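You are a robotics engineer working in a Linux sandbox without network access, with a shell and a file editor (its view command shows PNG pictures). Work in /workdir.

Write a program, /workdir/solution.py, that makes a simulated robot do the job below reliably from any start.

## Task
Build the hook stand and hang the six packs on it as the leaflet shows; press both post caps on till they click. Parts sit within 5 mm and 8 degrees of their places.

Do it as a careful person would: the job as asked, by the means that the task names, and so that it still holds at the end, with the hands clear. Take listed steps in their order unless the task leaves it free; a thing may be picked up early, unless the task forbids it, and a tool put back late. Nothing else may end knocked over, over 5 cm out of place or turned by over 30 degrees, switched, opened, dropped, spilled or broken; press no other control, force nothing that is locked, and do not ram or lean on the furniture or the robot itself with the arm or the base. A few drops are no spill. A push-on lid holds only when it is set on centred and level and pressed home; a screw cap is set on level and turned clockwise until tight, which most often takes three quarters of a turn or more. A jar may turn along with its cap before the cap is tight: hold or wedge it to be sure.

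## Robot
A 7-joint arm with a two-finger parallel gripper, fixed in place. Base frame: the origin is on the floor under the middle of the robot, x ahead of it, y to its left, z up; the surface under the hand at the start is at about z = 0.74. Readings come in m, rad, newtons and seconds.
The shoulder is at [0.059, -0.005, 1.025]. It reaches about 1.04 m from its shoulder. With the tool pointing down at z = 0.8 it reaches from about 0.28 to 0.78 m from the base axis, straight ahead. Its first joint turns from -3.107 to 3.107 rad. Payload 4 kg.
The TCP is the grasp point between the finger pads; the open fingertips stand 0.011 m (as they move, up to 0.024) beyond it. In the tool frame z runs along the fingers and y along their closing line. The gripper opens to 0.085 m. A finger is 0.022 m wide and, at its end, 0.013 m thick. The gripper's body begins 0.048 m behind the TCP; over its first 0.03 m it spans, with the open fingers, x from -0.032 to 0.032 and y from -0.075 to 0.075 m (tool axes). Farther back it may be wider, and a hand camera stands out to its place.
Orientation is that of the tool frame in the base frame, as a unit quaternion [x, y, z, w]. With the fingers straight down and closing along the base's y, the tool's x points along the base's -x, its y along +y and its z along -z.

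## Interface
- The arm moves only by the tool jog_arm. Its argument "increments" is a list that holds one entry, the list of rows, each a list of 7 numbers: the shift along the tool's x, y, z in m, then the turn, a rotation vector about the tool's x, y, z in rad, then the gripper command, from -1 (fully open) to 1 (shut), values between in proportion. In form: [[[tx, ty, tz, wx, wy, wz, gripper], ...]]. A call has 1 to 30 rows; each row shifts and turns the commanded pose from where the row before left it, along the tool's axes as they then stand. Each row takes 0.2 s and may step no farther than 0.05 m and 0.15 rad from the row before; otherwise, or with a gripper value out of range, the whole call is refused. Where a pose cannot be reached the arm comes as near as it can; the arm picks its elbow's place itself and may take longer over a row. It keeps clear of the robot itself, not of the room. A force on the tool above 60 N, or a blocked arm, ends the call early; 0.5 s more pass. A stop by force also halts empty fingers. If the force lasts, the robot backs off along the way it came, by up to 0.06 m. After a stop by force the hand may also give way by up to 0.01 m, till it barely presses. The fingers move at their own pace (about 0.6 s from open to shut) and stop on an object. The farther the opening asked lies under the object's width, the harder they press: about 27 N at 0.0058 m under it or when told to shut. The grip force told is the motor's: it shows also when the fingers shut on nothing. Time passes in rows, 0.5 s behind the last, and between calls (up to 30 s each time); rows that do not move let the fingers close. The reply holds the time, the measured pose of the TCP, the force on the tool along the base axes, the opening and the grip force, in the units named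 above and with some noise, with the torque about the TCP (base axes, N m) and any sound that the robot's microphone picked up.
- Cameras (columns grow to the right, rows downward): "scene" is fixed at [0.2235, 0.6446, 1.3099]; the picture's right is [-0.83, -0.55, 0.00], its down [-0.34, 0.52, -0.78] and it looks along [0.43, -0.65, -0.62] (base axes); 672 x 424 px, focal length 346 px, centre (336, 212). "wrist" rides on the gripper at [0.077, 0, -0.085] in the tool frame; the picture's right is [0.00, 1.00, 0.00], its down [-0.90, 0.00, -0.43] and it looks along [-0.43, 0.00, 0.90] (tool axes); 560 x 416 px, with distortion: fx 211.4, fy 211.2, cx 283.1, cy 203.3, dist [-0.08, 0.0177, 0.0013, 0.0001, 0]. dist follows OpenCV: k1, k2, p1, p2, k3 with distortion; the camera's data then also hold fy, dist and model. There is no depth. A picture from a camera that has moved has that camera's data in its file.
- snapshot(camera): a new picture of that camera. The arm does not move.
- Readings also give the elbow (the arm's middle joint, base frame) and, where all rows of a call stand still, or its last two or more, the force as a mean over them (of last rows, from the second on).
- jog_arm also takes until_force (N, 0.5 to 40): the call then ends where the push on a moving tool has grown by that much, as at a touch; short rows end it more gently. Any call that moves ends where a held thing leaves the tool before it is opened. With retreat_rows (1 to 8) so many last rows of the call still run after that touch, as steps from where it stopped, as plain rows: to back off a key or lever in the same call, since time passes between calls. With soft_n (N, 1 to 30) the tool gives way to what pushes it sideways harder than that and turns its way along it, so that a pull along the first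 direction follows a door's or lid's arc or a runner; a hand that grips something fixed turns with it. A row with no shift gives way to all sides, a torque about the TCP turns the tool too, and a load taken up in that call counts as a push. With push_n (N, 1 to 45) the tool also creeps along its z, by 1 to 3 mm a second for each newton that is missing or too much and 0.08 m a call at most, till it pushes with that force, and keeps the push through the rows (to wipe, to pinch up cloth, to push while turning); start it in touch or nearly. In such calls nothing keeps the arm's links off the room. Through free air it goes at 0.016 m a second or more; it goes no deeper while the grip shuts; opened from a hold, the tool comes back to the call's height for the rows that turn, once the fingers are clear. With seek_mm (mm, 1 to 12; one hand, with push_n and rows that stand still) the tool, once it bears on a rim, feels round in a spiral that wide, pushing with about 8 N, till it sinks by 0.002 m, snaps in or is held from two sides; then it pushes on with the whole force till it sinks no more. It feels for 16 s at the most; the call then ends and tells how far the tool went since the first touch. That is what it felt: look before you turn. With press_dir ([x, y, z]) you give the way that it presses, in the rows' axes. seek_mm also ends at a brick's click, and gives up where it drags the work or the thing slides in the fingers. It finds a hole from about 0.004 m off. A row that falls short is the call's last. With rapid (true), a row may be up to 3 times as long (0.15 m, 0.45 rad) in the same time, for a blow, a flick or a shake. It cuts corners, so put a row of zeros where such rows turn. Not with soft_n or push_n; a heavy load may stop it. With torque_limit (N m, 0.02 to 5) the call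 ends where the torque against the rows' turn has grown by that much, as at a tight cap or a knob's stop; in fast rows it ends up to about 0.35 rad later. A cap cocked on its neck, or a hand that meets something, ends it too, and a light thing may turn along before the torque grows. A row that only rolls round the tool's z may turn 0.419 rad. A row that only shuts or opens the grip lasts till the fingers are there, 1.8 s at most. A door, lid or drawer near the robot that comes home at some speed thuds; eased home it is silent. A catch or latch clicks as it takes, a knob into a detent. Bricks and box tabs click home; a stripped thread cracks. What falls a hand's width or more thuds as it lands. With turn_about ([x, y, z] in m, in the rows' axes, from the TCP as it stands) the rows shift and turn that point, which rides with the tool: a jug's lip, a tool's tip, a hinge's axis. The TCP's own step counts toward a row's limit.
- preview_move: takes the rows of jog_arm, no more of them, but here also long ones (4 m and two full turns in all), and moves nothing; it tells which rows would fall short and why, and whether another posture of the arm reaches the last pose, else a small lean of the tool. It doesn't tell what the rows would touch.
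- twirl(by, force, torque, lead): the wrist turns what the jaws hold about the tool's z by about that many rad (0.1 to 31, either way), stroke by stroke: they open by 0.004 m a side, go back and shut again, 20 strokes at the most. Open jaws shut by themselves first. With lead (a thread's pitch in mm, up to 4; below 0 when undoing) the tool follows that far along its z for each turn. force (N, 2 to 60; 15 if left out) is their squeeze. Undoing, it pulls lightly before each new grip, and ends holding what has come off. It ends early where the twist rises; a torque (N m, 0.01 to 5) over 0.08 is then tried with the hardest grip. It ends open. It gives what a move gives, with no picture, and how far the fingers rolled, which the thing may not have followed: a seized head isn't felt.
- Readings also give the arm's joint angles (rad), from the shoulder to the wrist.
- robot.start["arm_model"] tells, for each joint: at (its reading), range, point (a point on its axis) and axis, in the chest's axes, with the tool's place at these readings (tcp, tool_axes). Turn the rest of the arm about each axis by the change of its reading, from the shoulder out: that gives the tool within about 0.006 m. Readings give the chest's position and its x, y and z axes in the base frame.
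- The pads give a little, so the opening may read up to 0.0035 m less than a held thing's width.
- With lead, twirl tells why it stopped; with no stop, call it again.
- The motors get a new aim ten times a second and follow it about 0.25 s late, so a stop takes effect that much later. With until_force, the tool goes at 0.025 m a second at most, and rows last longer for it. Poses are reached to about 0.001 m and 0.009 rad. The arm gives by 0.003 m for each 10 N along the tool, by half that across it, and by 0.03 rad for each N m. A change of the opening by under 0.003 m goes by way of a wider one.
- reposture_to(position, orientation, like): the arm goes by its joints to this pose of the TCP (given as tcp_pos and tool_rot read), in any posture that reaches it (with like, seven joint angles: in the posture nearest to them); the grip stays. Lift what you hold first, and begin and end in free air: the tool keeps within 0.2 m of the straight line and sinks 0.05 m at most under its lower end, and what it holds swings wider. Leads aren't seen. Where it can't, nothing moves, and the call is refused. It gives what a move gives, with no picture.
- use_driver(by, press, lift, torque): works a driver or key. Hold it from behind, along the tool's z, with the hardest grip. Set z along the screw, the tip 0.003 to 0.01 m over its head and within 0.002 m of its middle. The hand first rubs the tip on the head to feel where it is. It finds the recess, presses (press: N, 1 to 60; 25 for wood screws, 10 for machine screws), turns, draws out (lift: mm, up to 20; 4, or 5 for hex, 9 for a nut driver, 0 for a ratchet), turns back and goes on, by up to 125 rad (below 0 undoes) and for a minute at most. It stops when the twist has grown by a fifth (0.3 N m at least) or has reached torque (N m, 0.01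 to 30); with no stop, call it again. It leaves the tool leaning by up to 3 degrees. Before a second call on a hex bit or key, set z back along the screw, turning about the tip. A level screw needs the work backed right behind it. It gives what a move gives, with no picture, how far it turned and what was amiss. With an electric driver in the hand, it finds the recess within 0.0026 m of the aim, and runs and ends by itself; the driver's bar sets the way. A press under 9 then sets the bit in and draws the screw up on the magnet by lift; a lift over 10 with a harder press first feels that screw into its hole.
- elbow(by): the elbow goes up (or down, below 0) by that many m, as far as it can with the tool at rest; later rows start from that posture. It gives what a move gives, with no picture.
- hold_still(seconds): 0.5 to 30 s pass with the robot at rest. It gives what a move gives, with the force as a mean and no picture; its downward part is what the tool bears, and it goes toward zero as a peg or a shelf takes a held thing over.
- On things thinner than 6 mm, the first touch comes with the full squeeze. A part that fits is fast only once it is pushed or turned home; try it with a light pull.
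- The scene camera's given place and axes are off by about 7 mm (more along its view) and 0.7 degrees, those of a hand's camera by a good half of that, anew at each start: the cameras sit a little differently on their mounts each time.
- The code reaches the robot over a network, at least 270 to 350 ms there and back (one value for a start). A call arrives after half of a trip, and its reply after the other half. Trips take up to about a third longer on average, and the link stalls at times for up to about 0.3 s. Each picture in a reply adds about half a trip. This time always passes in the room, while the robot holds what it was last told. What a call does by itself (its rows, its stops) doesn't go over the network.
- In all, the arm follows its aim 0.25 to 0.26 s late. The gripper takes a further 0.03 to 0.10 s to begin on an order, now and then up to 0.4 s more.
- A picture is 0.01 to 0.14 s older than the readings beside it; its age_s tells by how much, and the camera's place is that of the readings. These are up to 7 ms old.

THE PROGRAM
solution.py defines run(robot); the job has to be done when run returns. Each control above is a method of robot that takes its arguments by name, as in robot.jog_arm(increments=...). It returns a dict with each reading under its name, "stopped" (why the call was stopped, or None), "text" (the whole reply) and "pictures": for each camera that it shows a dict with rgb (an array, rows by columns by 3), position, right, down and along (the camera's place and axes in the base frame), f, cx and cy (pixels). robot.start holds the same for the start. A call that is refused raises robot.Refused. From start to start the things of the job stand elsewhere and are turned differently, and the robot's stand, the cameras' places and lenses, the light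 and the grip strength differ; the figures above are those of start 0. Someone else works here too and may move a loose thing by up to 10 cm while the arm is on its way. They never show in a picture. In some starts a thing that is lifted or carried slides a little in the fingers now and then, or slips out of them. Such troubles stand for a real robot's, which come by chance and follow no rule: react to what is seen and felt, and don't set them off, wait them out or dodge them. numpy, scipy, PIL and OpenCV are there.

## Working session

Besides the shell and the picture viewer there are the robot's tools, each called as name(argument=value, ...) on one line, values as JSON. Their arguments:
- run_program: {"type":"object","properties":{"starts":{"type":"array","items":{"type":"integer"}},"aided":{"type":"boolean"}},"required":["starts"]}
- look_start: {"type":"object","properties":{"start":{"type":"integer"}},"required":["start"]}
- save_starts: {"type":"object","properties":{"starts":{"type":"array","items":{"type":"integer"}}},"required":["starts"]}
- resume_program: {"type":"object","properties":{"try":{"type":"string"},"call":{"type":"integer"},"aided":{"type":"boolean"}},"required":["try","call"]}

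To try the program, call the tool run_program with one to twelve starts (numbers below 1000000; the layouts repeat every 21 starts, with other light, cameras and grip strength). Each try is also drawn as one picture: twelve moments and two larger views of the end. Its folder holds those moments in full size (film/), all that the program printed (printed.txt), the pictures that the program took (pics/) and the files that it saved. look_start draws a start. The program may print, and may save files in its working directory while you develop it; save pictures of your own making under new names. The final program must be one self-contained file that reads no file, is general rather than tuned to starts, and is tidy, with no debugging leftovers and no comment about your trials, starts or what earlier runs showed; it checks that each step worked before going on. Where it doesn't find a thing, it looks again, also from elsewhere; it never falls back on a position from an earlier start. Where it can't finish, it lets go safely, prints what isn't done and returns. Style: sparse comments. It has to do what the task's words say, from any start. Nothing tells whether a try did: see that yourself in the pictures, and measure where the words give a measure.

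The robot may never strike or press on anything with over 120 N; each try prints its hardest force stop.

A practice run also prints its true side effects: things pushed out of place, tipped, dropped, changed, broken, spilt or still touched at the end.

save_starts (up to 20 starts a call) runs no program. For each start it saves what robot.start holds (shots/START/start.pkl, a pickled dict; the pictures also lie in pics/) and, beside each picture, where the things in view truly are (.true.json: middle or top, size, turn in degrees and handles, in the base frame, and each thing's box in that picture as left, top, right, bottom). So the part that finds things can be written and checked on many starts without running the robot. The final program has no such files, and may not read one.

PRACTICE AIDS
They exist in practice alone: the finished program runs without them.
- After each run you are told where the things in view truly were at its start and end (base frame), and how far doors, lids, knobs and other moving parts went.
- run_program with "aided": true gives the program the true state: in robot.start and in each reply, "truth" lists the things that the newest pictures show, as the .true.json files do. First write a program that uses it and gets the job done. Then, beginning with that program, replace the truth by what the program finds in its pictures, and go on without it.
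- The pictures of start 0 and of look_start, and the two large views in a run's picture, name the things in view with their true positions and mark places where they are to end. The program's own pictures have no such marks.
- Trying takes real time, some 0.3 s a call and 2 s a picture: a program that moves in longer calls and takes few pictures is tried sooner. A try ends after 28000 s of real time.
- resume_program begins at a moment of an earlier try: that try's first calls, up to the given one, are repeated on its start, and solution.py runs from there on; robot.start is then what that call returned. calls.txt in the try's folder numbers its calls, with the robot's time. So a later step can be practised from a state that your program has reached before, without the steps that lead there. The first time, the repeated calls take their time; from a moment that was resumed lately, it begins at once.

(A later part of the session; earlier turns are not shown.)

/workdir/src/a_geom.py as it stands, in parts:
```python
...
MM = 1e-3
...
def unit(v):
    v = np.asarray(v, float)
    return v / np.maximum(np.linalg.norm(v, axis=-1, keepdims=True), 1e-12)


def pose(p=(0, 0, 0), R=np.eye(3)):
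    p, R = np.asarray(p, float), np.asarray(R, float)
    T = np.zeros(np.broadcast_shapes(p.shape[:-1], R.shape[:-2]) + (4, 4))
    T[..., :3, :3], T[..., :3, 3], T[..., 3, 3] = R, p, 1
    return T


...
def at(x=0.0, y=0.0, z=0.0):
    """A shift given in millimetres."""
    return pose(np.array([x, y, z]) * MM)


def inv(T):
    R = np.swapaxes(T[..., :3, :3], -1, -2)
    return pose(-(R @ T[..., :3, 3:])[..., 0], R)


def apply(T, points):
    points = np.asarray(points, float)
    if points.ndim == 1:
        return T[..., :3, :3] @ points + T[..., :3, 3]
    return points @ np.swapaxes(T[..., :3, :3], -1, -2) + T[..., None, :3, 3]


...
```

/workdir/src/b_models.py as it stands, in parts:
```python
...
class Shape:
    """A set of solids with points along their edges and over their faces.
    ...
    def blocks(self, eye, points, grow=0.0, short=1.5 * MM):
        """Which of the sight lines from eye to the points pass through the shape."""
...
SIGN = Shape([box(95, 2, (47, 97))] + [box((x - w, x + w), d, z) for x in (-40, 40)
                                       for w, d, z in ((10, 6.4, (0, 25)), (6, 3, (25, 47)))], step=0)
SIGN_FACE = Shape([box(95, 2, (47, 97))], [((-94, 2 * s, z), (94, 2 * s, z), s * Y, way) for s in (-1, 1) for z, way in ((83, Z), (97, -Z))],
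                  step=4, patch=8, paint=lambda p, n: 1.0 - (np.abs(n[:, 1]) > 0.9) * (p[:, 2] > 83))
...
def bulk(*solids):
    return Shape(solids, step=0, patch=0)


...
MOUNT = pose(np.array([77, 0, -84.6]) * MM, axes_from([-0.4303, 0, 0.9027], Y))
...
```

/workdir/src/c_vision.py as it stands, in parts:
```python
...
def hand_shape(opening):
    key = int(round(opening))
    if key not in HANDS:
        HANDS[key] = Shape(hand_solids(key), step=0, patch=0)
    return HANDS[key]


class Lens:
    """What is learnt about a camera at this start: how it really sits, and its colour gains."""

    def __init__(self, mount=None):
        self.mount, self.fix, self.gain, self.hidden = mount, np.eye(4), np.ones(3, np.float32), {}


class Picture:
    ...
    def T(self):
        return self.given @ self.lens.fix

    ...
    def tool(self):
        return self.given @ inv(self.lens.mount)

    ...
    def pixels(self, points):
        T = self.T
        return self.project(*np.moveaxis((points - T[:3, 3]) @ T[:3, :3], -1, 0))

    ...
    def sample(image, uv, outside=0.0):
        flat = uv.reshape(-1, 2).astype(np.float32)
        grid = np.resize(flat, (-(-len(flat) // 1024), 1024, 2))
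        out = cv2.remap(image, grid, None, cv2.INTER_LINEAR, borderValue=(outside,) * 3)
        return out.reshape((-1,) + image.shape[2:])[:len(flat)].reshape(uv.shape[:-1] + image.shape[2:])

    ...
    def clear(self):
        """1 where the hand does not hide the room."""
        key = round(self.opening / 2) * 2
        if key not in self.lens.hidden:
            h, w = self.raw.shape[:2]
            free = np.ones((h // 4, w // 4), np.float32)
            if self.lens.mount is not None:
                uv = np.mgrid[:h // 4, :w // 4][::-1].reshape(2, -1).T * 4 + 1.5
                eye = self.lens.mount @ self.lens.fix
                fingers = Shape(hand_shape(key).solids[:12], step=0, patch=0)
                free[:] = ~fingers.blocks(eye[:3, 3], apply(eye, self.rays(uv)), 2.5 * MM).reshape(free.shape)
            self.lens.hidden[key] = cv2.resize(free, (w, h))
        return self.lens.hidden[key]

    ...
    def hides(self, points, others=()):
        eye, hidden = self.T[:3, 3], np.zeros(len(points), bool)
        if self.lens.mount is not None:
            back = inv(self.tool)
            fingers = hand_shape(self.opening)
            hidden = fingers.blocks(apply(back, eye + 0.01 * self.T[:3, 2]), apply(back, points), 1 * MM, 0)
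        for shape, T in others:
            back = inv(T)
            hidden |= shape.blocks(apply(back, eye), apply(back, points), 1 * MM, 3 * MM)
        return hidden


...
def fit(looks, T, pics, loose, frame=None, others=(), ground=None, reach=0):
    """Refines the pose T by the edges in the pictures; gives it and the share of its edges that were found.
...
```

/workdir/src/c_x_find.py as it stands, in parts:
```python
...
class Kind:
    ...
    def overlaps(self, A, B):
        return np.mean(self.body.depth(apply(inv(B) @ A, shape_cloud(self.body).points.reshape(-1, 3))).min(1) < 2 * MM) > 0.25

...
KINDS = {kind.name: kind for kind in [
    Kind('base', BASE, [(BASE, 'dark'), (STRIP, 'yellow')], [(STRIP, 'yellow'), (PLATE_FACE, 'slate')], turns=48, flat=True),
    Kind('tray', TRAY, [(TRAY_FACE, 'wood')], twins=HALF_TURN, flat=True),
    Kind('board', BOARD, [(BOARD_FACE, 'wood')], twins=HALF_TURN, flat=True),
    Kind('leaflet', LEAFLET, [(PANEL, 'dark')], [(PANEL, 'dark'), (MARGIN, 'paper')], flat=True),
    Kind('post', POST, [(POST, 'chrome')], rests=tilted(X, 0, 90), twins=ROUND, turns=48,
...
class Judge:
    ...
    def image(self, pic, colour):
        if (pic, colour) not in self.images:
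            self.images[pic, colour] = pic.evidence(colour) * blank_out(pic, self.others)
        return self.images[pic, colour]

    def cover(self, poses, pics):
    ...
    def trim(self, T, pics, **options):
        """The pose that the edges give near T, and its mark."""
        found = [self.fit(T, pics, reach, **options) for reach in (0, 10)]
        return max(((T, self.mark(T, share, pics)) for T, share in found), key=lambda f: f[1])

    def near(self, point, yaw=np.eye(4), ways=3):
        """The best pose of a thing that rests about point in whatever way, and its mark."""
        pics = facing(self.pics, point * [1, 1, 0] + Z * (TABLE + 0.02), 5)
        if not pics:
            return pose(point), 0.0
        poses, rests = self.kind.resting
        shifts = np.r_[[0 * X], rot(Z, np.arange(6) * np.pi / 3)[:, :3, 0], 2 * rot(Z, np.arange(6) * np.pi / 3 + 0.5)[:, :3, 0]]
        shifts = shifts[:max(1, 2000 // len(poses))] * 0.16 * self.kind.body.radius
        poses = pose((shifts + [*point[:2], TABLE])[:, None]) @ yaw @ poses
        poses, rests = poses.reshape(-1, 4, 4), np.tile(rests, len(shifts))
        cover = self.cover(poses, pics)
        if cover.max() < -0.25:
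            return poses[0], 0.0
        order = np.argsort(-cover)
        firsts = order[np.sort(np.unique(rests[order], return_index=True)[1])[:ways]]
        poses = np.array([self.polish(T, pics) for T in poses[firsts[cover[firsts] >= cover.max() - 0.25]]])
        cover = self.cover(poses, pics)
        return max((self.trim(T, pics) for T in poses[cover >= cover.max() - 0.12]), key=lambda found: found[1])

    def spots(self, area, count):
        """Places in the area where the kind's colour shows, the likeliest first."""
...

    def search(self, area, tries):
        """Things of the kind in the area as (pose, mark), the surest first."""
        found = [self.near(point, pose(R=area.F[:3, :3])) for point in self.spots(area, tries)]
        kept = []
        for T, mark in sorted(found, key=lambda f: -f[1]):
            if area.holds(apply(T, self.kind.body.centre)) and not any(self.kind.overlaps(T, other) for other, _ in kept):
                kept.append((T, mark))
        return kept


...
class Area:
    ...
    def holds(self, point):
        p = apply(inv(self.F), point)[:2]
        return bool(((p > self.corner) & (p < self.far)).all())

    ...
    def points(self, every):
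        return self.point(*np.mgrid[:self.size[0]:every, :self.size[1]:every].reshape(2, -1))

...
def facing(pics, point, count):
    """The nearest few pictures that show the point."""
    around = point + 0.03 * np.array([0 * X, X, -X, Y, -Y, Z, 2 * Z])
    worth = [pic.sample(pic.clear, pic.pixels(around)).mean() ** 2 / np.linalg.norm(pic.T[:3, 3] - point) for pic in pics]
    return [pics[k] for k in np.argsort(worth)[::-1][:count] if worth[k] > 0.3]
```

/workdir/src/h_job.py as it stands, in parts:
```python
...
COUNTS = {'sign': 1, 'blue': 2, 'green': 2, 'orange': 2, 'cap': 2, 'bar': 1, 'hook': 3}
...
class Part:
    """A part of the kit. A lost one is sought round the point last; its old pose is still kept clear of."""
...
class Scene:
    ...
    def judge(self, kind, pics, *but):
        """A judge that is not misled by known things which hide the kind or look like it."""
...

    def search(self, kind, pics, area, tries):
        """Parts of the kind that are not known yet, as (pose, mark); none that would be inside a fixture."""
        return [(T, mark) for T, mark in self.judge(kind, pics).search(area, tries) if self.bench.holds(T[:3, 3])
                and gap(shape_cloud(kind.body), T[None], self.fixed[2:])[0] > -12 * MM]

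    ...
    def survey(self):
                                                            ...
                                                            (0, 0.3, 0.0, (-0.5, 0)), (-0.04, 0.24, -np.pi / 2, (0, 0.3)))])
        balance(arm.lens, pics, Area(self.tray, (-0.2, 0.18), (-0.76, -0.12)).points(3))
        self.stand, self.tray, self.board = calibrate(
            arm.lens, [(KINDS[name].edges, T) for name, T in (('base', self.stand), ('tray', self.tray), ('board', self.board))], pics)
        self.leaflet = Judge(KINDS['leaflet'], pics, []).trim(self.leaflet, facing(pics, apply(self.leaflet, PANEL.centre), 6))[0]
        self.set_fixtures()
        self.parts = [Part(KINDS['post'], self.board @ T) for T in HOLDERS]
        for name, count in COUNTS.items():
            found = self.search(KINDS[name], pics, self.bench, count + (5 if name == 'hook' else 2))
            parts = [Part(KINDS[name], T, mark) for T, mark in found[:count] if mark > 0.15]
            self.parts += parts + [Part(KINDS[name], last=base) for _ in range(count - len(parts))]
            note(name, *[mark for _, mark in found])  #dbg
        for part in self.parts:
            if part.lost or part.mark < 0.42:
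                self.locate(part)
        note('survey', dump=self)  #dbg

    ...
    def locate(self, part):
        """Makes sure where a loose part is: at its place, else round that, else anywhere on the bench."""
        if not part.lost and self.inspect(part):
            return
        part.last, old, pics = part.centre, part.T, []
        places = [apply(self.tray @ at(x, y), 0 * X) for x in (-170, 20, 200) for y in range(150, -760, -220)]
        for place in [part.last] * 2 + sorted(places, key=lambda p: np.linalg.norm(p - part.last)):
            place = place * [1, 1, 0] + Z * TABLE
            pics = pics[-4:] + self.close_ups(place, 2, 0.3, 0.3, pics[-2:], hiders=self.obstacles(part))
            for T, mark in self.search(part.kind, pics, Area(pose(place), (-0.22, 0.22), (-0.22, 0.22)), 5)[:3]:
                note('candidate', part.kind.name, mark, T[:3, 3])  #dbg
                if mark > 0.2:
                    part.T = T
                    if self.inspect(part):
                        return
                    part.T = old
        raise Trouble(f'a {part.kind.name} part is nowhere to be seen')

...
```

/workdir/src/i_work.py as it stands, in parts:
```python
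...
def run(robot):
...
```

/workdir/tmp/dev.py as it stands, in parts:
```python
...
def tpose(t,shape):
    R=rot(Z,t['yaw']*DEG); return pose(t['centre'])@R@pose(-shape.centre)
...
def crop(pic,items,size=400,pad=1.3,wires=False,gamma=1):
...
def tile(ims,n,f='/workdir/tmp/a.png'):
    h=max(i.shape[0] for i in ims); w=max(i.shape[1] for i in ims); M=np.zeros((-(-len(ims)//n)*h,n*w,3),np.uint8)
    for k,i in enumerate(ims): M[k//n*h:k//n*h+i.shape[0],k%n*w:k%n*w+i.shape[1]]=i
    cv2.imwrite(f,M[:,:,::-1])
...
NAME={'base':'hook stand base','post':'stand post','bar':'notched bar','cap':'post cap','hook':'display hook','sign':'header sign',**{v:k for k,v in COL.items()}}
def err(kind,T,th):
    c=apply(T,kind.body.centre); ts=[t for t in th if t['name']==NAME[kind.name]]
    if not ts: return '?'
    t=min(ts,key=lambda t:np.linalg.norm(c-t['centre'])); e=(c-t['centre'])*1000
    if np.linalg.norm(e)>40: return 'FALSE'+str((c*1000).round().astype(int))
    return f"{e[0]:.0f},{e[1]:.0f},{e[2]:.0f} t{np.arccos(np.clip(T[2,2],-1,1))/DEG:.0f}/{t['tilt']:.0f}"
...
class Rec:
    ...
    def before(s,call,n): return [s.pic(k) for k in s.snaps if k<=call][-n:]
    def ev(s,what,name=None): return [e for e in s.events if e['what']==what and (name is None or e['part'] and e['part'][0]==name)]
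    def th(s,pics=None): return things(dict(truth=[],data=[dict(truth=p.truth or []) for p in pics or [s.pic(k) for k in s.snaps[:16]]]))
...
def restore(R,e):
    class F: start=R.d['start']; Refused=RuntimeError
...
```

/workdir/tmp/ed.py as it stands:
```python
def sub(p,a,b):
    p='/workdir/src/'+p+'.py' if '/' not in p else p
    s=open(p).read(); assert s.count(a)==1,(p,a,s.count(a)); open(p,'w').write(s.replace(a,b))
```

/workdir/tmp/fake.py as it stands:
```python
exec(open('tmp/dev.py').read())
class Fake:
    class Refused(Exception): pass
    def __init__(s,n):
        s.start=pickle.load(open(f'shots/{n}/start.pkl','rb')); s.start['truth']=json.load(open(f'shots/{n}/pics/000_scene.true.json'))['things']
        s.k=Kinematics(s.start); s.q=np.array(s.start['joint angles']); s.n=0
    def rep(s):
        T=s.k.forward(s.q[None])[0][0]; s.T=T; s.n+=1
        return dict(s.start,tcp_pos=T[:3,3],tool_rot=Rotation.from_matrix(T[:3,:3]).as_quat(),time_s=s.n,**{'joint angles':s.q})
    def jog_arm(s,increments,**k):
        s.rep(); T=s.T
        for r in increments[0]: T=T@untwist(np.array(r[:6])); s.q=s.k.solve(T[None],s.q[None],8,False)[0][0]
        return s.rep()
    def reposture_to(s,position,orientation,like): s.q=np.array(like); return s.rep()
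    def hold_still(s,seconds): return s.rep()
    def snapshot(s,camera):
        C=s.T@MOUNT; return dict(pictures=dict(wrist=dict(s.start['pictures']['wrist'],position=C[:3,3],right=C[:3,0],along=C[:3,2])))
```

```bash
cd /workdir; cat tmp/harness.py tmp/dev.py tmp/ed.py tmp/t12.py tmp/t5.py
```

```text
import pickle, time, traceback
_LOG, _CALLS, _EVENTS, _run = None, [], [], run
NAME={'base':'hook stand base','post':'stand post','bar':'notched bar','cap':'post cap','hook':'display hook','sign':'header sign','blue':'rim block pack','orange':'drain powder pack','green':'camphor tablet pack'}
def _fmt(v):
    if isinstance(v,np.ndarray): return '['+' '.join(f'{x:.1f}' if np.abs(v).max()>1.5 else f'{x:.3f}' for x in v.ravel())+']'
    if isinstance(v,(float,np.floating)): return f'{v:.2f}'
    return str(v).replace('\n',' | ')
def note(*a,part=None,dump=None):
    extra=''; last=_CALLS[-1][2] if _CALLS else {}
    if part is not None and last.get('truth') is not None:
        c=apply(part[1],part[0].kind.body.centre); ts=[t for t in last['truth'] if t['name']==NAME[part[0].kind.name]]
        if ts:
            t=min(ts,key=lambda t:np.linalg.norm(c-t['centre'])); e=(c-t['centre'])*1000
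            extra=f" <err {e[0]:.1f},{e[1]:.1f},{e[2]:.1f} t{np.arccos(np.clip(part[1][2,2],-1,1))/DEG:.0f}/{t['tilt']:.0f}>"
    j=_JOB[0] if _JOB else None
    if j is not None:
        _EVENTS.append(dict(what=a[0],call=len(_CALLS),fix=j.arm.lens.fix,gain=j.arm.lens.gain,stand=j.stand,tray=j.tray,board=j.board,leaflet=j.leaflet,
            parts=[(p.kind.name,p.T,j.slots.index(p.slot) if p.slot else None,p is j.held,p.last) for p in j.parts],load=j.arm.load and j.arm.load[1],T=j.arm.T.copy(),q=j.arm.q,
            part=part and (part[0].kind.name,part[1],j.parts.index(part[0]) if part[0] in j.parts else None)))
    if _LOG: print(len(_CALLS),f"{_now():.0f}s",f'c{time.process_time():.0f}',*map(_fmt,a),extra,file=_LOG,flush=True)
_JOB=[]
_init=Job.__init__
def _init2(self,robot): _init(self,robot); _JOB[:]=[self]
Job.__init__=_init2
class _Rec:
    def __init__(s,r): s.r,s.start,s.Refused=r,r.start,r.Refused
    def __getattr__(s,name):
        def call(**k):
            try: out=getattr(s.r,name)(**k)
            except s.Refused as e:
                _CALLS.append((name,k,dict(refused=str(e),time_s=_CALLS[-1][2].get('time_s',0) if _CALLS else 0))); raise
            keep=dict(out); keep['pictures']={c:{**p,'rgb':cv2.imencode('.png',np.ascontiguousarray(p['rgb']))[1]} for c,p in (out.get('pictures') or {}).items()}
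            _CALLS.append((name,k,keep))
            if out.get('heard') and 'snap' not in str(out['heard']) or out.get('stopped') and 'as much as was asked' not in out['stopped']: note('!!',name,out.get('heard'),out.get('stopped'))
            return out
        return call
def run(robot):
    global _LOG
    _LOG=open('log.txt','w')
    try: _run(_Rec(robot))
    except Exception: traceback.print_exc(file=_LOG); print(traceback.format_exc()[-600:])
    finally:
        note('end'); _LOG.flush()
        pickle.dump(dict(start=dict(robot.start),calls=_CALLS,events=_EVENTS),open('rec.pkl','wb'))
def _now(): return max([c[2].get('time_s',0) for c in _CALLS[-3:]]+[0])
import sys,glob,pickle,json,time,os
import numpy as np,cv2
for f in sorted(glob.glob('/workdir/src/*.py')): exec(compile(open(f).read(),f,'exec'))
BASE_LOOKS=[(BASE,'dark'),(STRIP,'yellow')]
def tpose(t,shape):
    R=rot(Z,t['yaw']*DEG); return pose(t['centre'])@R@pose(-shape.centre)
def load(run):
    d=pickle.load(open(glob.glob(f'/workdir/runs/{run}/data.pkl')[0],'rb'))
    L=Lens(); P=[Picture(x['pic'],L,x['opening']*1000) for x in d['data']]
    ms=np.array([twist(inv(MOUNT)@inv(x['tool'])@p.given) for x,p in zip(d['data'],P)]); L.mount=MOUNT@untwist(ms.mean(0)); L.ms=ms
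    return d,L,P
def draw(im,pic,shape,T,s=1,col=(255,0,255),colour=None,off=(0,0)):
    pts,sl,o,st=edge_matches(shape,colour,T,pic,2)
    for (u,v),q in zip((pic.pixels(pts)+.5-off)*s-.5,st): cv2.circle(im,(int(u*16),int(v*16)),12,col if q>.1 else (0,255,255),-1,16,4)
def wire(im,pic,solids,T,s=1,col=(255,0,255),off=(0,0)):
    for so in solids:
        for a,b,n,m in so.edges:
            if n@m>0.9: continue
            uv=(pic.pixels(apply(T,np.linspace(a,b,8)))+.5-off)*s-.5; uv=uv[(np.abs(uv)<4000).all(1)]
            if len(uv)>1: cv2.polylines(im,[(uv*16).astype(np.int32)],False,col,1,16,4)
def big(pic,s): return cv2.resize(pic.raw,None,fx=s,fy=s,interpolation=cv2.INTER_CUBIC)
def crop(pic,items,size=400,pad=1.3,wires=False,gamma=1):
    sh,T=items[0][:2]; uv=pic.pixels(apply(T,sh.corners)); uv=uv[(np.abs(uv)<2000).all(1)]
    if not len(uv): return np.zeros((size,size,3),np.uint8)
    c=(uv.min(0)+uv.max(0))/2; w=min(max(np.ptp(uv,axis=0).max()*pad,30),560); s=size/w; off=c-w/2
    im=cv2.warpAffine(pic.raw,np.array([[s,0,(.5-off[0])*s-.5],[0,s,(.5-off[1])*s-.5]]),(size,size),flags=cv2.INTER_CUBIC)
    if gamma!=1: im=(255*(im/255.)**gamma).astype(np.uint8)
    for it in items:
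        if wires or not hasattr(it[0],'edge'): wire(im,pic,it[0].solids,it[1],s,off=off)
        else: draw(im,pic,it[0],it[1],s,colour=it[2] if len(it)>2 else None,off=off)
    return im
def tile(ims,n,f='/workdir/tmp/a.png'):
    h=max(i.shape[0] for i in ims); w=max(i.shape[1] for i in ims); M=np.zeros((-(-len(ims)//n)*h,n*w,3),np.uint8)
    for k,i in enumerate(ims): M[k//n*h:k//n*h+i.shape[0],k%n*w:k%n*w+i.shape[1]]=i
    cv2.imwrite(f,M[:,:,::-1])
def fpic(f,L=None,op=85):
    j=json.load(open(f.replace('.png','.json'))); j['rgb']=cv2.imread(f)[:,:,::-1]; return Picture(j,L or Lens(MOUNT if 'wrist' in f else None),op)
np.set_printoptions(suppress=True,precision=3,linewidth=170)
RUNS=(0,1,2,3,5,7,10,14,15,17,18,20)
def things(d):
    th={}
    for tl in [d['truth']]+[x['truth'] for x in d['data']]:
        for t in tl:
            for k in th:
                if k[0]==t['name'] and np.linalg.norm(np.array(k[1])-t['centre'])<0.006: break
            else: th[t['name'],tuple(t['centre'])]=t
    return list(th.values())
COL={'rim block pack':'blue','drain powder pack':'orange','camphor tablet pack':'green'}
def prep(n,cal=True):
    d,L,P=load(f'007_start{n}'); th=things(d)
    B=[tpose(t,BASE) for t in th if 'base' in t['name']][0]
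    balance(L,P,Area(dict(pickle.load(open(f'/workdir/tmp/found{n}.pkl','rb')))['tray'],(-0.2, 0.18), (-0.76, -0.12)).points(3))
    f=f'/workdir/tmp/fix{n}.pkl'
    if cal:
        if not os.path.exists(f):
            B,=calibrate(L,[(BASE_LOOKS,B)],[p for p in P if np.linalg.norm(p.T[:3,3]-B[:3,3])<.56]); pickle.dump((L.fix,B),open(f,'wb'))
        L.fix,B=pickle.load(open(f,'rb'))
    return d,L,P,th,B
NAME={'base':'hook stand base','post':'stand post','bar':'notched bar','cap':'post cap','hook':'display hook','sign':'header sign',**{v:k for k,v in COL.items()}}
def err(kind,T,th):
    c=apply(T,kind.body.centre); ts=[t for t in th if t['name']==NAME[kind.name]]
    if not ts: return '?'
    t=min(ts,key=lambda t:np.linalg.norm(c-t['centre'])); e=(c-t['centre'])*1000
    if np.linalg.norm(e)>40: return 'FALSE'+str((c*1000).round().astype(int))
    return f"{e[0]:.0f},{e[1]:.0f},{e[2]:.0f} t{np.arccos(np.clip(T[2,2],-1,1))/DEG:.0f}/{t['tilt']:.0f}"
def zoom(p,c,mm,size,img=None):
    uv=p.pixels(np.array([c]))[0]; w=211*mm*MM/np.linalg.norm(p.T[:3,3]-c); s=size/w; off=uv-w/2
    img=np.clip(p.raw*p.lens.gain,0,255).astype(np.uint8) if img is None else img
    return cv2.warpAffine(img,np.array([[s,0,(.5-off[0])*s-.5],[0,s,(.5-off[1])*s-.5]]),(size,size),flags=cv2.INTER_CUBIC),s,off
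note=lambda *a,**k:None
class Rec:
    def __init__(s,run):
        s.d=pickle.load(open(glob.glob(f'/workdir/runs/{run}/rec.pkl')[-1],'rb')); s.calls,s.events=s.d['calls'],s.d['events']
        s.snaps=[k+1 for k,c in enumerate(s.calls) if c[0]=='snapshot']; s.L=Lens(MOUNT); s.cache={}
        e=s.events[-1]; s.L.fix,s.L.gain=e['fix'],e['gain']
    def pic(s,k):
        if k not in s.cache:
            r=s.calls[k-1][2]; p=dict(list(r['pictures'].values())[0]); p['rgb']=cv2.imdecode(p['rgb'],1)
            s.cache[k]=Picture(p,s.L,s.calls[k-2][2].get('opening',.085)*1000); s.cache[k].truth=r.get('truth'); s.cache[k].k=k
        return s.cache[k]
    def before(s,call,n): return [s.pic(k) for k in s.snaps if k<=call][-n:]
    def ev(s,what,name=None): return [e for e in s.events if e['what']==what and (name is None or e['part'] and e['part'][0]==name)]
    def th(s,pics=None): return things(dict(truth=[],data=[dict(truth=p.truth or []) for p in pics or [s.pic(k) for k in s.snaps[:16]]]))
def col(p): return np.clip(p.raw*p.lens.gain,0,255).astype(np.uint8)
def restore(R,e):
    class F: start=R.d['start']; Refused=RuntimeError
    j=Job(F); j.arm.lens=R.L; R.L.fix,R.L.gain=e['fix'],e['gain']
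    j.stand,j.tray,j.board,j.leaflet=e['stand'],e['tray'],e['board'],e['leaflet']; j.set_fixtures()
    for name,T,s,h,*l in e['parts']:
        p=Part(KINDS[name],T,last=l[0] if l else None); j.parts.append(p)
        if s is not None: p.slot=j.slots[s]; p.slot.part=p
        if h: j.held=p; j.arm.load=e['load'] if e['load'] is None else (p.kind.body,e['load'])
    j.arm.T,j.arm.q=e['T'],np.array(e['q']); j.arm.opening=[c[2]['opening'] for c in R.calls[:e['call']] if 'opening' in c[2]][-1]*1000
    return j
def calls(R,a,b,F=np.eye(4)):
    for k in range(a,b+1):
        n,kw,r=R.calls[k-1]
        if 'tcp_pos' not in r: print(k,n,r.get('refused','')); continue
        T=inv(F)@pose(r['tcp_pos'],Rotation.from_quat(r['tool_rot']).as_matrix())
        print(k,n[:6],len(kw['increments'][0]) if 'increments' in kw else '',{a:b for a,b in kw.items() if a not in('increments','position','orientation','like','press_dir','seconds')} or '',f"{r['time_s']:.0f}s",(T[:3,3]*1000).round(1),'z',T[:3,2].round(2),'x',T[:3,0].round(2),'F',r['contact_force'],'op',round(r['opening']*1000,1),(r['stopped'] or '')[:40],r.get('heard') or '')
def tr(R,k,name):
    return [(np.round(np.array(t['centre'])*1000).tolist(),t['tilt'],t['yaw']) for t in R.calls[k-1][2].get('truth') or [] if t['name']==NAME[name]]
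def sub(p,a,b):
    p='/workdir/src/'+p+'.py' if '/' not in p else p
    s=open(p).read(); assert s.count(a)==1,(p,a,s.count(a)); open(p,'w').write(s.replace(a,b))
# replays the survey's part search and base fits on recorded runs
exec(open('tmp/dev.py').read())
for run in sys.argv[1:]:
    R=Rec(run); e=R.ev('sign')[0]; j=restore(R,e); P=R.before(e['call'],99); th=R.th(P); j.parts=[p for p in j.parts if p.kind.name=='post']; out=[]
    for name,count in COUNTS.items():
        t=time.process_time(); f=j.search(KINDS[name],P,j.bench,count+(5 if name=='hook' else 2))[:count+1]
        out.append(f"{name}({time.process_time()-t:.0f}s) "+'|'.join(f"{m:.2f} {err(KINDS[name],T,th)}" for T,m in f if m>.08))
        j.parts+=[Part(KINDS[name],T) for T,m in f[:count] if m>.15]
    print(run,*out,sep='\n  ')
    o=[]
    for e in R.ev('stand')[:12]:
        j=restore(R,e); p=R.before(e['call'],1); J=j.judge(KINDS['base'],p); B=R.ev('sign')[0]['stand']; T,s=J.fit(B,p); o.append(f"{s:.2f}/{J.mark(T,s,p):.2f}/{J.fit(B@at(12),p)[1]:.2f}")
    print('  stand',*o)
import time; t=time.time()
exec(open('tmp/dev.py').read())
exec(open('tmp/fake.py').read().split('\n',1)[1])
for n in eval(sys.argv[1]):
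    F=pickle.load(open(f'tmp/found{n}.pkl','rb')); D=dict(F); j=Job(Fake(n))
    j.stand,j.tray,j.board,j.leaflet=[D[k] for k in('base','tray','board','leaflet')]; j.set_fixtures()
    j.parts=[Part(KINDS['post'],j.board@T) for T in HOLDERS]+[Part(KINDS[k],T) for k,T in F[4:]]
    for p in j.parts: p.T=levelled(p.kind,p.T)
    out=[]; t=time.time()
    for s in j.slots:
        loose=[p for p in j.parts if p.kind is s.kind and not p.slot]
        pc=j.grip_costs(s.kind,j.way_in(s),j.obstacles())[0]
        plans=[j.plan(p,upward(p.T),pc) for p in loose]; k=int(np.argmin([p[0] for p in plans])); c,g,tw,q,stop=plans[k]; p=loose[k]
        out.append(f"{s.kind.name[:2]}{np.isfinite(pc).sum()}:{c:.1f}{'R' if stop is not None else ''}@{np.arccos(-GRIPS[s.kind.name].T[g][2,2])/DEG:.0f}")
        p.T=j.way_in(s)[-1]@(DROOP if s.kind.name=='hook' else np.eye(4)); p.slot=s; s.part=p
    print(n,round(time.time()-t),' '.join(out),flush=True)
```

```bash
cd /workdir; export OMP_NUM_THREADS=1 OPENBLAS_NUM_THREADS=1; cat > tmp/t13.py <<'E'
exec(open('tmp/dev.py').read())
import cProfile,pstats
R=Rec(sys.argv[1]); e=R.ev('sign')[0]; j=restore(R,e); P=R.before(e['call'],99); th=R.th(P); j.parts=[p for p in j.parts if p.kind.name=='post']; out=[]
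print(len(P))
def go():
    for name,count in COUNTS.items():
        t=time.process_time(); f=j.search(KINDS[name],P,j.bench,count+(5 if name=='hook' else 2))[:count+1]
        print(f"{name}({time.process_time()-t:.0f}s) "+'|'.join(f"{m:.2f} {err(KINDS[name],T,th)}" for T,m in f if m>.08))
        j.parts+=[Part(KINDS[name],T) for T,m in f[:count] if m>.15]
cProfile.run('go()','/tmp/prof')
pstats.Stats('/tmp/prof').sort_stats('cumtime').print_stats(32)
E
python tmp/t13.py 011_start112 | cut -c1-170; for r in runs/011*; do tail -1 $r/log.txt; done
```

```text
16
sign(10s) 0.52 -15,13,2 t1/0
blue(12s) 0.58 -2,0,2 t1/0|0.58 -1,-1,0 t1/0
green(14s) 0.56 -1,-1,-0 t10/10|0.52 -2,0,0 t1/0
orange(11s) 0.66 -2,0,0 t1/0|0.62 -1,-1,-0 t0/0
cap(9s) 0.53 -2,0,1 t3/0|0.48 -1,-1,1 t94/0
bar(13s) 0.78 -1,-1,0 t2/0
hook(29s) 0.60 -1,-0,-1 t4/4|0.56 -2,-1,-1 t4/4|0.49 -1,-1,-0 t4/4|0.20 FALSE[614 138 768]
Mon Dec 21 12:51:26 2026    /tmp/prof

         3301996 function calls (3299014 primitive calls) in 106.661 seconds

   Ordered by: cumulative time
   List reduced from 393 to 32 due to restriction <32>

   ncalls  tottime  percall  cumtime  percall filename:lineno(function)
        1    0.000    0.000  106.661  106.661 {built-in method builtins.exec}
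        1    0.000    0.000  106.660  106.660 <string>:1(<module>)
        1    0.001    0.001  106.660  106.660 /workdir/tmp/t13.py:5(go)
        7    0.003    0.000  106.652   15.236 /workdir/src/h_job.py:75(search)
        7    0.004    0.001  106.600   15.229 /workdir/src/c_x_find.py:178(search)
       30    0.037    0.001   76.437    2.548 /workdir/src/c_x_find.py:139(near)
 3118/139    0.017    0.000   51.083    0.368 {built-in method builtins.max}
       81    0.002    0.000   51.082    0.631 /workdir/src/c_x_find.py:156(<genexpr>)
       51    0.004    0.000   51.079    1.002 /workdir/src/c_x_find.py:134(trim)
      102    0.011    0.000   49.197    0.482 /workdir/src/c_x_find.py:123(fit)
      102    0.184    0.002   49.176    0.482 /workdir/src/c_vision.py:249(fit)
     1654    3.283    0.002   38.619    0.023 /workdir/src/c_vision.py:160(edge_profiles)
     1407    0.630    0.000   33.671    0.024 /workdir/src/c_vision.py:199(edge_matches)
        7    7.152    1.022   30.032    4.290 /workdir/src/c_x_find.py:158(spots)
      534    7.946    0.015   25.833    0.048 /workdir/src/c_x_find.py:85(cover)
     1654    0.692    0.000   18.809    0.011 /workdir/src/c_vision.py:146(hides)
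    19639   10.020    0.001   15.862    0.001 /workdir/src/b_models.py:91(blocks)
       53    2.716    0.051   13.318    0.251 /workdir/src/c_x_find.py:221(level)
    14936    8.518    0.001   12.395    0.001 /workdir/src/c_vision.py:105(project)
       54    0.286    0.005   11.953    0.221 /workdir/src/c_x_find.py:96(polish)
     6830    0.175    0.000   11.125    0.002 /workdir/src/c_x_find.py:80(image)
    13433   10.224    0.001   10.224    0.001 {remap}
    11577    1.179    0.000    8.237    0.001 /workdir/src/c_vision.py:101(pixels)
      147    1.023    0.007    8.232    0.056 /workdir/src/c_vision.py:87(evidence)
    11737    0.687    0.000    7.113    0.001 /workdir/src/c_vision.py:120(sample)
       48    2.575    0.054    6.977    0.145 /workdir/src/c_vision.py:230(best_overlay)
     5325    1.333    0.000    5.217    0.001 /workdir/src/c_vision.py:69(layer)
    29395    1.534    0.000    4.922    0.000 /workdir/src/a_geom.py:45(inv)
    84949    3.707    0.000    3.707    0.000 {method 'reduce' of 'numpy.ufunc' objects}
     1855    0.203    0.000    3.352    0.002 {built-in method builtins.sum}
    39407    3.318    0.000    3.318    0.000 {method 'reduceat' of 'numpy.ufunc' objects}
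     6052    0.580    0.000    3.144    0.001 /workdir/src/c_vision.py:189(<genexpr>)


21 40s c13 end 
22 42s c13 end 
21 38s c13 end 
31 60s c14 end 
651 1522s c318 end 
338 841s c212 end 
```

```bash
cd /workdir; export OMP_NUM_THREADS=1 OPENBLAS_NUM_THREADS=1; cat > tmp/t14.py <<'E'
exec(open('tmp/dev.py').read())
R=Rec(sys.argv[1]); e=R.ev('sign')[0]; j=restore(R,e); P=R.before(e['call'],99); th=R.th(P); j.parts=[p for p in j.parts if p.kind.name=='post']; out=[]
K=KINDS['sign']; t=[t for t in th if t['name']==NAME['sign']][0]; T=tpose(t,SIGN); J=j.judge(K,P); pics=facing(P,T[:3,3],5)
for s in range(-24,25,6):
    A=T@at(s); B,sh=J.fit(A,pics); print(s,J.cover(A[None],pics).round(2),round(sh,2),err(K,B,th))
ims=[crop(p,[(SIGN_FACE,T,'yellow')],380) for p in pics]
ev=[]
for p in pics:
    raw=p.raw; p.raw=np.repeat(((J.image(p,'yellow')+1)*127).astype(np.uint8)[:,:,None],3,2); ev.append(crop(p,[(SIGN_FACE,T)],380,wires=True)); p.raw=raw
tile(ims+ev,5)
E
python tmp/t14.py 011_start112
```

```text
-24 [0.38] 0.57 -18,16,0 t1/0
-18 [0.44] 0.59 -14,12,0 t1/0
-12 [0.4] 0.61 -9,8,1 t1/0
-6 [0.5] 0.71 -1,-1,1 t1/0
0 [0.59] 0.71 -1,-1,1 t1/0
6 [0.52] 0.64 3,-4,1 t1/0
12 [0.36] 0.61 7,-9,1 t1/0
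18 [0.33] 0.59 12,-13,1 t1/0
24 [0.21] 0.58 16,-17,1 t1/0
```

View /workdir/tmp/a.png

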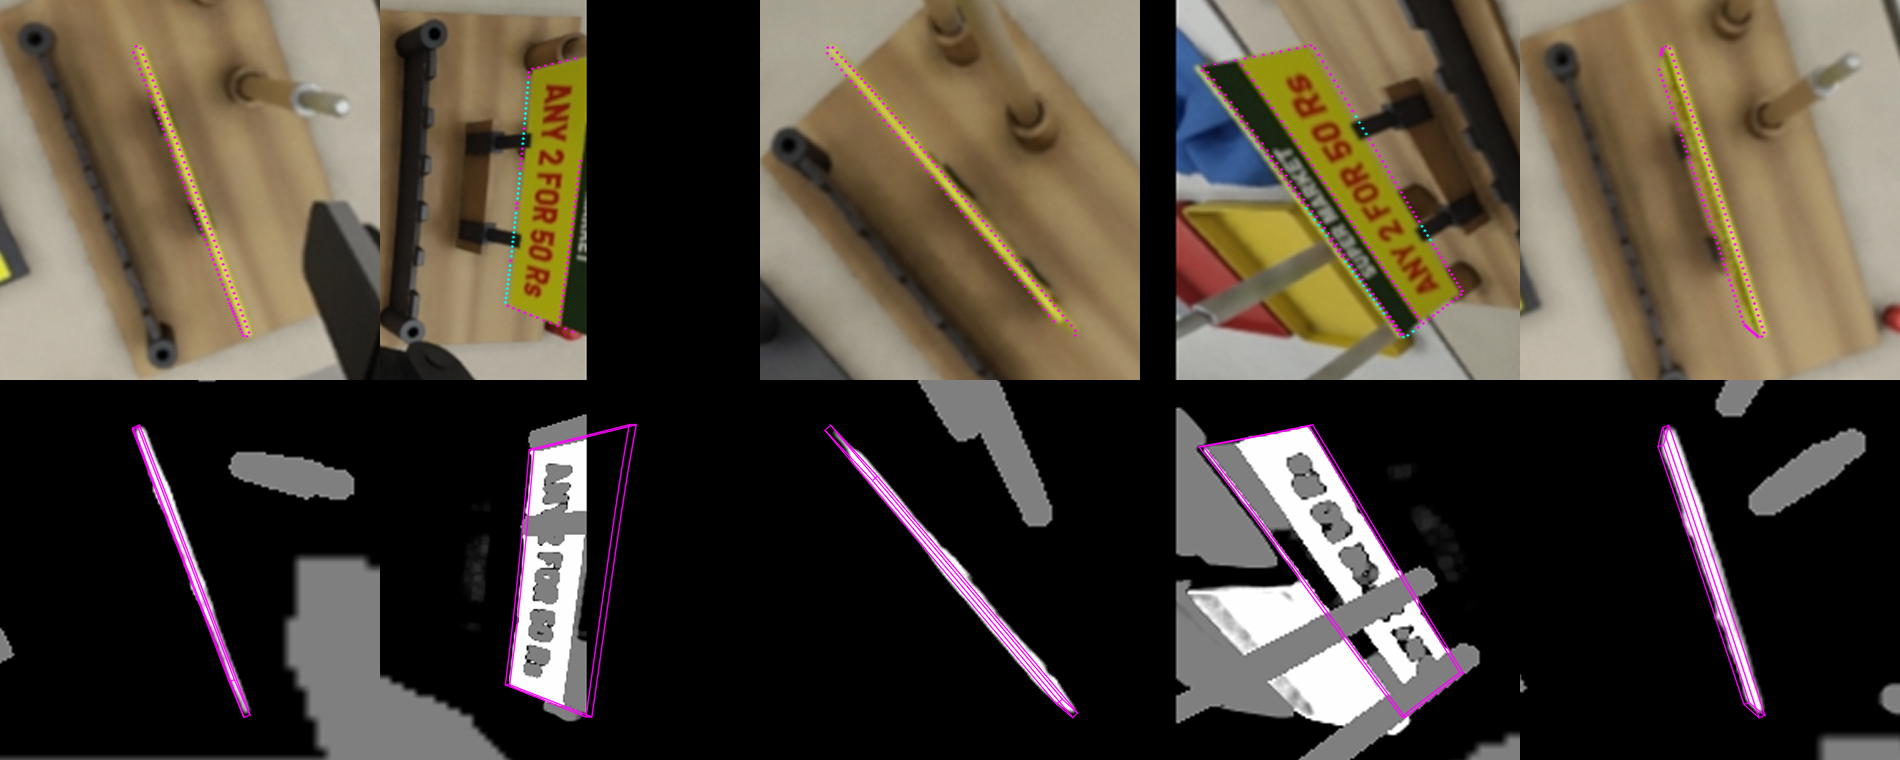

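```bash
cd /workdir; export OMP_NUM_THREADS=1 OPENBLAS_NUM_THREADS=1; cat > tmp/e.py <<'E'
exec(open('tmp/ed.py').read())
sub('c_vision','''        eye, hidden = self.T[:3, 3], np.zeros(len(points), bool)
        if self.lens.mount is not None:
            back = inv(self.tool)
            fingers = hand_shape(self.opening)
            hidden = fingers.blocks(apply(back, eye + 0.01 * self.T[:3, 2]), apply(back, points), 1 * MM, 0)
        for shape, T in others:
            back = inv(T)
            hidden |= shape.blocks(apply(back, eye), apply(back, points), 1 * MM, 3 * MM)
        return hidden
''','''        eye = self.T[:3, 3]
        hidden = self.sample(self.clear, self.pixels(points)) < 0.999 if len(points) else np.zeros(0, bool)
        if hidden.any():
            back = inv(self.tool)
            hidden[hidden] = hand_shape(self.opening).blocks(apply(back, eye + 0.01 * self.T[:3, 2]), apply(back, points[hidden]), 1 * MM, 0)
        rays = unit(points - eye)
        for shape, T in others:
            to = apply(T, shape.centre) - eye
            near = to @ to - (rays @ to) ** 2 < (shape.radius + 2 * MM) ** 2
            if near.any():
                back = inv(T)
                hidden[near] |= shape.blocks(apply(back, eye), apply(back, points[near]), 1 * MM, 3 * MM)
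        return hidden
''')
sub('c_vision','''            free = np.ones((h // 4, w // 4), np.float32)
            if self.lens.mount is not None:
                uv = np.mgrid[:h // 4, :w // 4][::-1].reshape(2, -1).T * 4 + 1.5
                eye = self.lens.mount @ self.lens.fix
                fingers = Shape(hand_shape(key).solids[:12], step=0, patch=0)
                free[:] = ~fingers.blocks(eye[:3, 3], apply(eye, self.rays(uv)), 2.5 * MM).reshape(free.shape)
            self.lens.hidden[key] = cv2.resize(free, (w, h))
''','''            uv = np.mgrid[:h // 4, :w // 4][::-1].reshape(2, -1).T * 4 + 1.5
            eye = MOUNT @ self.lens.fix
            free = ~bulk(*hand_shape(key).solids[:12]).blocks(eye[:3, 3], apply(eye, self.rays(uv)), 2.5 * MM)
            self.lens.hidden[key] = cv2.resize(free.reshape(h // 4, w // 4).astype(np.float32), (w, h))
''')
sub('c_vision','''        return self.given @ inv(self.lens.mount)''','''        return self.given @ inv(MOUNT)''')
sub('c_vision','''    """What is learnt about a camera at this start: how it really sits, and its colour gains."""

    def __init__(self, mount=None):
        self.mount, self.fix, self.gain, self.hidden = mount, np.eye(4), np.ones(3, np.float32), {}
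''','''    """What is learnt about the hand camera: how it really sits, its colour gains and what the fingers hide."""

    def __init__(self):
        self.fix, self.gain, self.hidden = np.eye(4), np.ones(3, np.float32), {}
''')
sub('f_arm','Lens(MOUNT)','Lens()')
sub('c_x_find','''        return max((self.trim(T, pics) for T in poses[cover >= cover.max() - 0.12]), key=lambda found: found[1])
''','''        found = max((self.trim(T, pics) for T in poses[cover >= cover.max() - 0.12]), key=lambda f: f[1])
        slides = found[0] @ pose(np.outer([0, *range(-30, 31, 5)], self.kind.length) * MM)
        k = self.cover(slides, pics).argmax()
        return max(found, self.trim(slides[k], pics), key=lambda f: f[1]) if k else found
''')
sub('c_x_find','''    def search(self, area, tries):
        """Things of the kind in the area as (pose, mark), the surest first."""
        found = [self.near(point, pose(R=area.F[:3, :3])) for point in self.spots(area, tries)]
        kept = []
        for T, mark in sorted(found, key=lambda f: -f[1]):
            if area.holds(apply(T, self.kind.body.centre)) and not any(self.kind.overlaps(T, other) for other, _ in kept):
                kept.append((T, mark))
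        return kept
''','''    def search(self, area, tries, count=1):
        """Things of the kind in the area as (pose, mark), the surest first; it ends at count sure ones."""
        found, kept = [], []
        for point in self.spots(area, tries):
            found.append(self.near(point, pose(R=area.F[:3, :3])))
            kept = []
            for T, mark in sorted(found, key=lambda f: -f[1]):
                if area.holds(apply(T, self.kind.body.centre)) and not any(self.kind.overlaps(T, other) for other, _ in kept):
                    kept.append((T, mark))
            if sum(mark > 0.45 for _, mark in kept) >= count:
                break
        return kept
''')
sub('h_job','''    def search(self, kind, pics, area, tries):''','''    def search(self, kind, pics, area, count=1):''')
sub('h_job','''        return [(T, mark) for T, mark in self.judge(kind, pics).search(area, tries) if self.bench.holds(T[:3, 3])
''','''        found = self.judge(kind, pics).search(area, count + (5 if kind.name == 'hook' else 3), count)
        return [(T, mark) for T, mark in found if self.bench.holds(T[:3, 3])
''')
sub('h_job','''self.bench, count + (5 if name == 'hook' else 2))''','''self.bench, count)''')
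sub('h_job','''(-0.22, 0.22)), 5)[:3]:''','''(-0.22, 0.22)))[:3]:''')
E
python tmp/e.py; sed -i 's/Lens(MOUNT)/Lens()/; s/L or Lens(MOUNT if .wrist. in f else None)/L or Lens()/' tmp/dev.py; sed -i "s/count+(5 if name=='hook' else 2)/count/" tmp/t12.py tmp/t13.py; grep -n "mount" src/*.py | head; python tmp/t13.py 011_start112 | cut -c1-150 | head -36
```

```text
16
sign(3s) 0.72 -1,-1,1 t0/0
blue(3s) 0.59 -2,0,-0 t0/0|0.58 -1,-1,0 t1/0
green(6s) 0.56 -1,-1,-0 t10/10|0.52 -2,-0,0 t1/0
orange(5s) 0.66 -2,0,0 t1/0|0.62 -1,-1,-0 t0/0
cap(3s) 0.52 -2,0,1 t3/0|0.47 -1,-1,1 t90/0
bar(5s) 0.78 -1,-1,0 t2/0
hook(7s) 0.60 -1,-0,-1 t4/4|0.56 -2,-1,-1 t4/4|0.48 -2,-0,-0 t4/4
Mon Dec 21 12:53:37 2026    /tmp/prof

         1545823 function calls (1544521 primitive calls) in 34.324 seconds

   Ordered by: cumulative time
   List reduced from 368 to 32 due to restriction <32>

   ncalls  tottime  percall  cumtime  percall filename:lineno(function)
        1    0.000    0.000   34.324   34.324 {built-in method builtins.exec}
        1    0.000    0.000   34.324   34.324 <string>:1(<module>)
        1    0.001    0.001   34.324   34.324 /workdir/tmp/t13.py:5(go)
        7    0.001    0.000   34.319    4.903 /workdir/src/h_job.py:75(search)
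        7    0.002    0.000   34.270    4.896 /workdir/src/c_x_find.py:181(search)
       15    0.012    0.001   17.121    1.141 /workdir/src/c_x_find.py:139(near)
        7    3.665    0.524   17.116    2.445 /workdir/src/c_x_find.py:161(spots)
       22    0.001    0.000    9.899    0.450 /workdir/src/c_x_find.py:134(trim)
 1439/137    0.004    0.000    9.697    0.071 {built-in method builtins.max}
       36    0.001    0.000    9.686    0.269 /workdir/src/c_x_find.py:156(<genexpr>)
       44    0.003    0.000    9.486    0.216 /workdir/src/c_x_find.py:123(fit)
       44    0.041    0.001    9.481    0.215 /workdir/src/c_vision.py:250(fit)
       53    1.565    0.030    8.735    0.165 /workdir/src/c_x_find.py:228(level)
      236    2.007    0.009    7.281    0.031 /workdir/src/c_x_find.py:85(cover)
      742    0.844    0.001    6.775    0.009 /workdir/src/c_vision.py:161(edge_profiles)
      636    0.164    0.000    6.048    0.010 /workdir/src/c_vision.py:200(edge_matches)
     7876    5.542    0.001    5.542    0.001 {remap}
     3084    0.075    0.000    5.307    0.002 /workdir/src/c_x_find.py:80(image)
     9472    2.823    0.000    4.232    0.000 /workdir/src/c_vision.py:105(project)
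      138    0.427    0.003    3.628    0.026 /workdir/src/c_vision.py:87(evidence)
```

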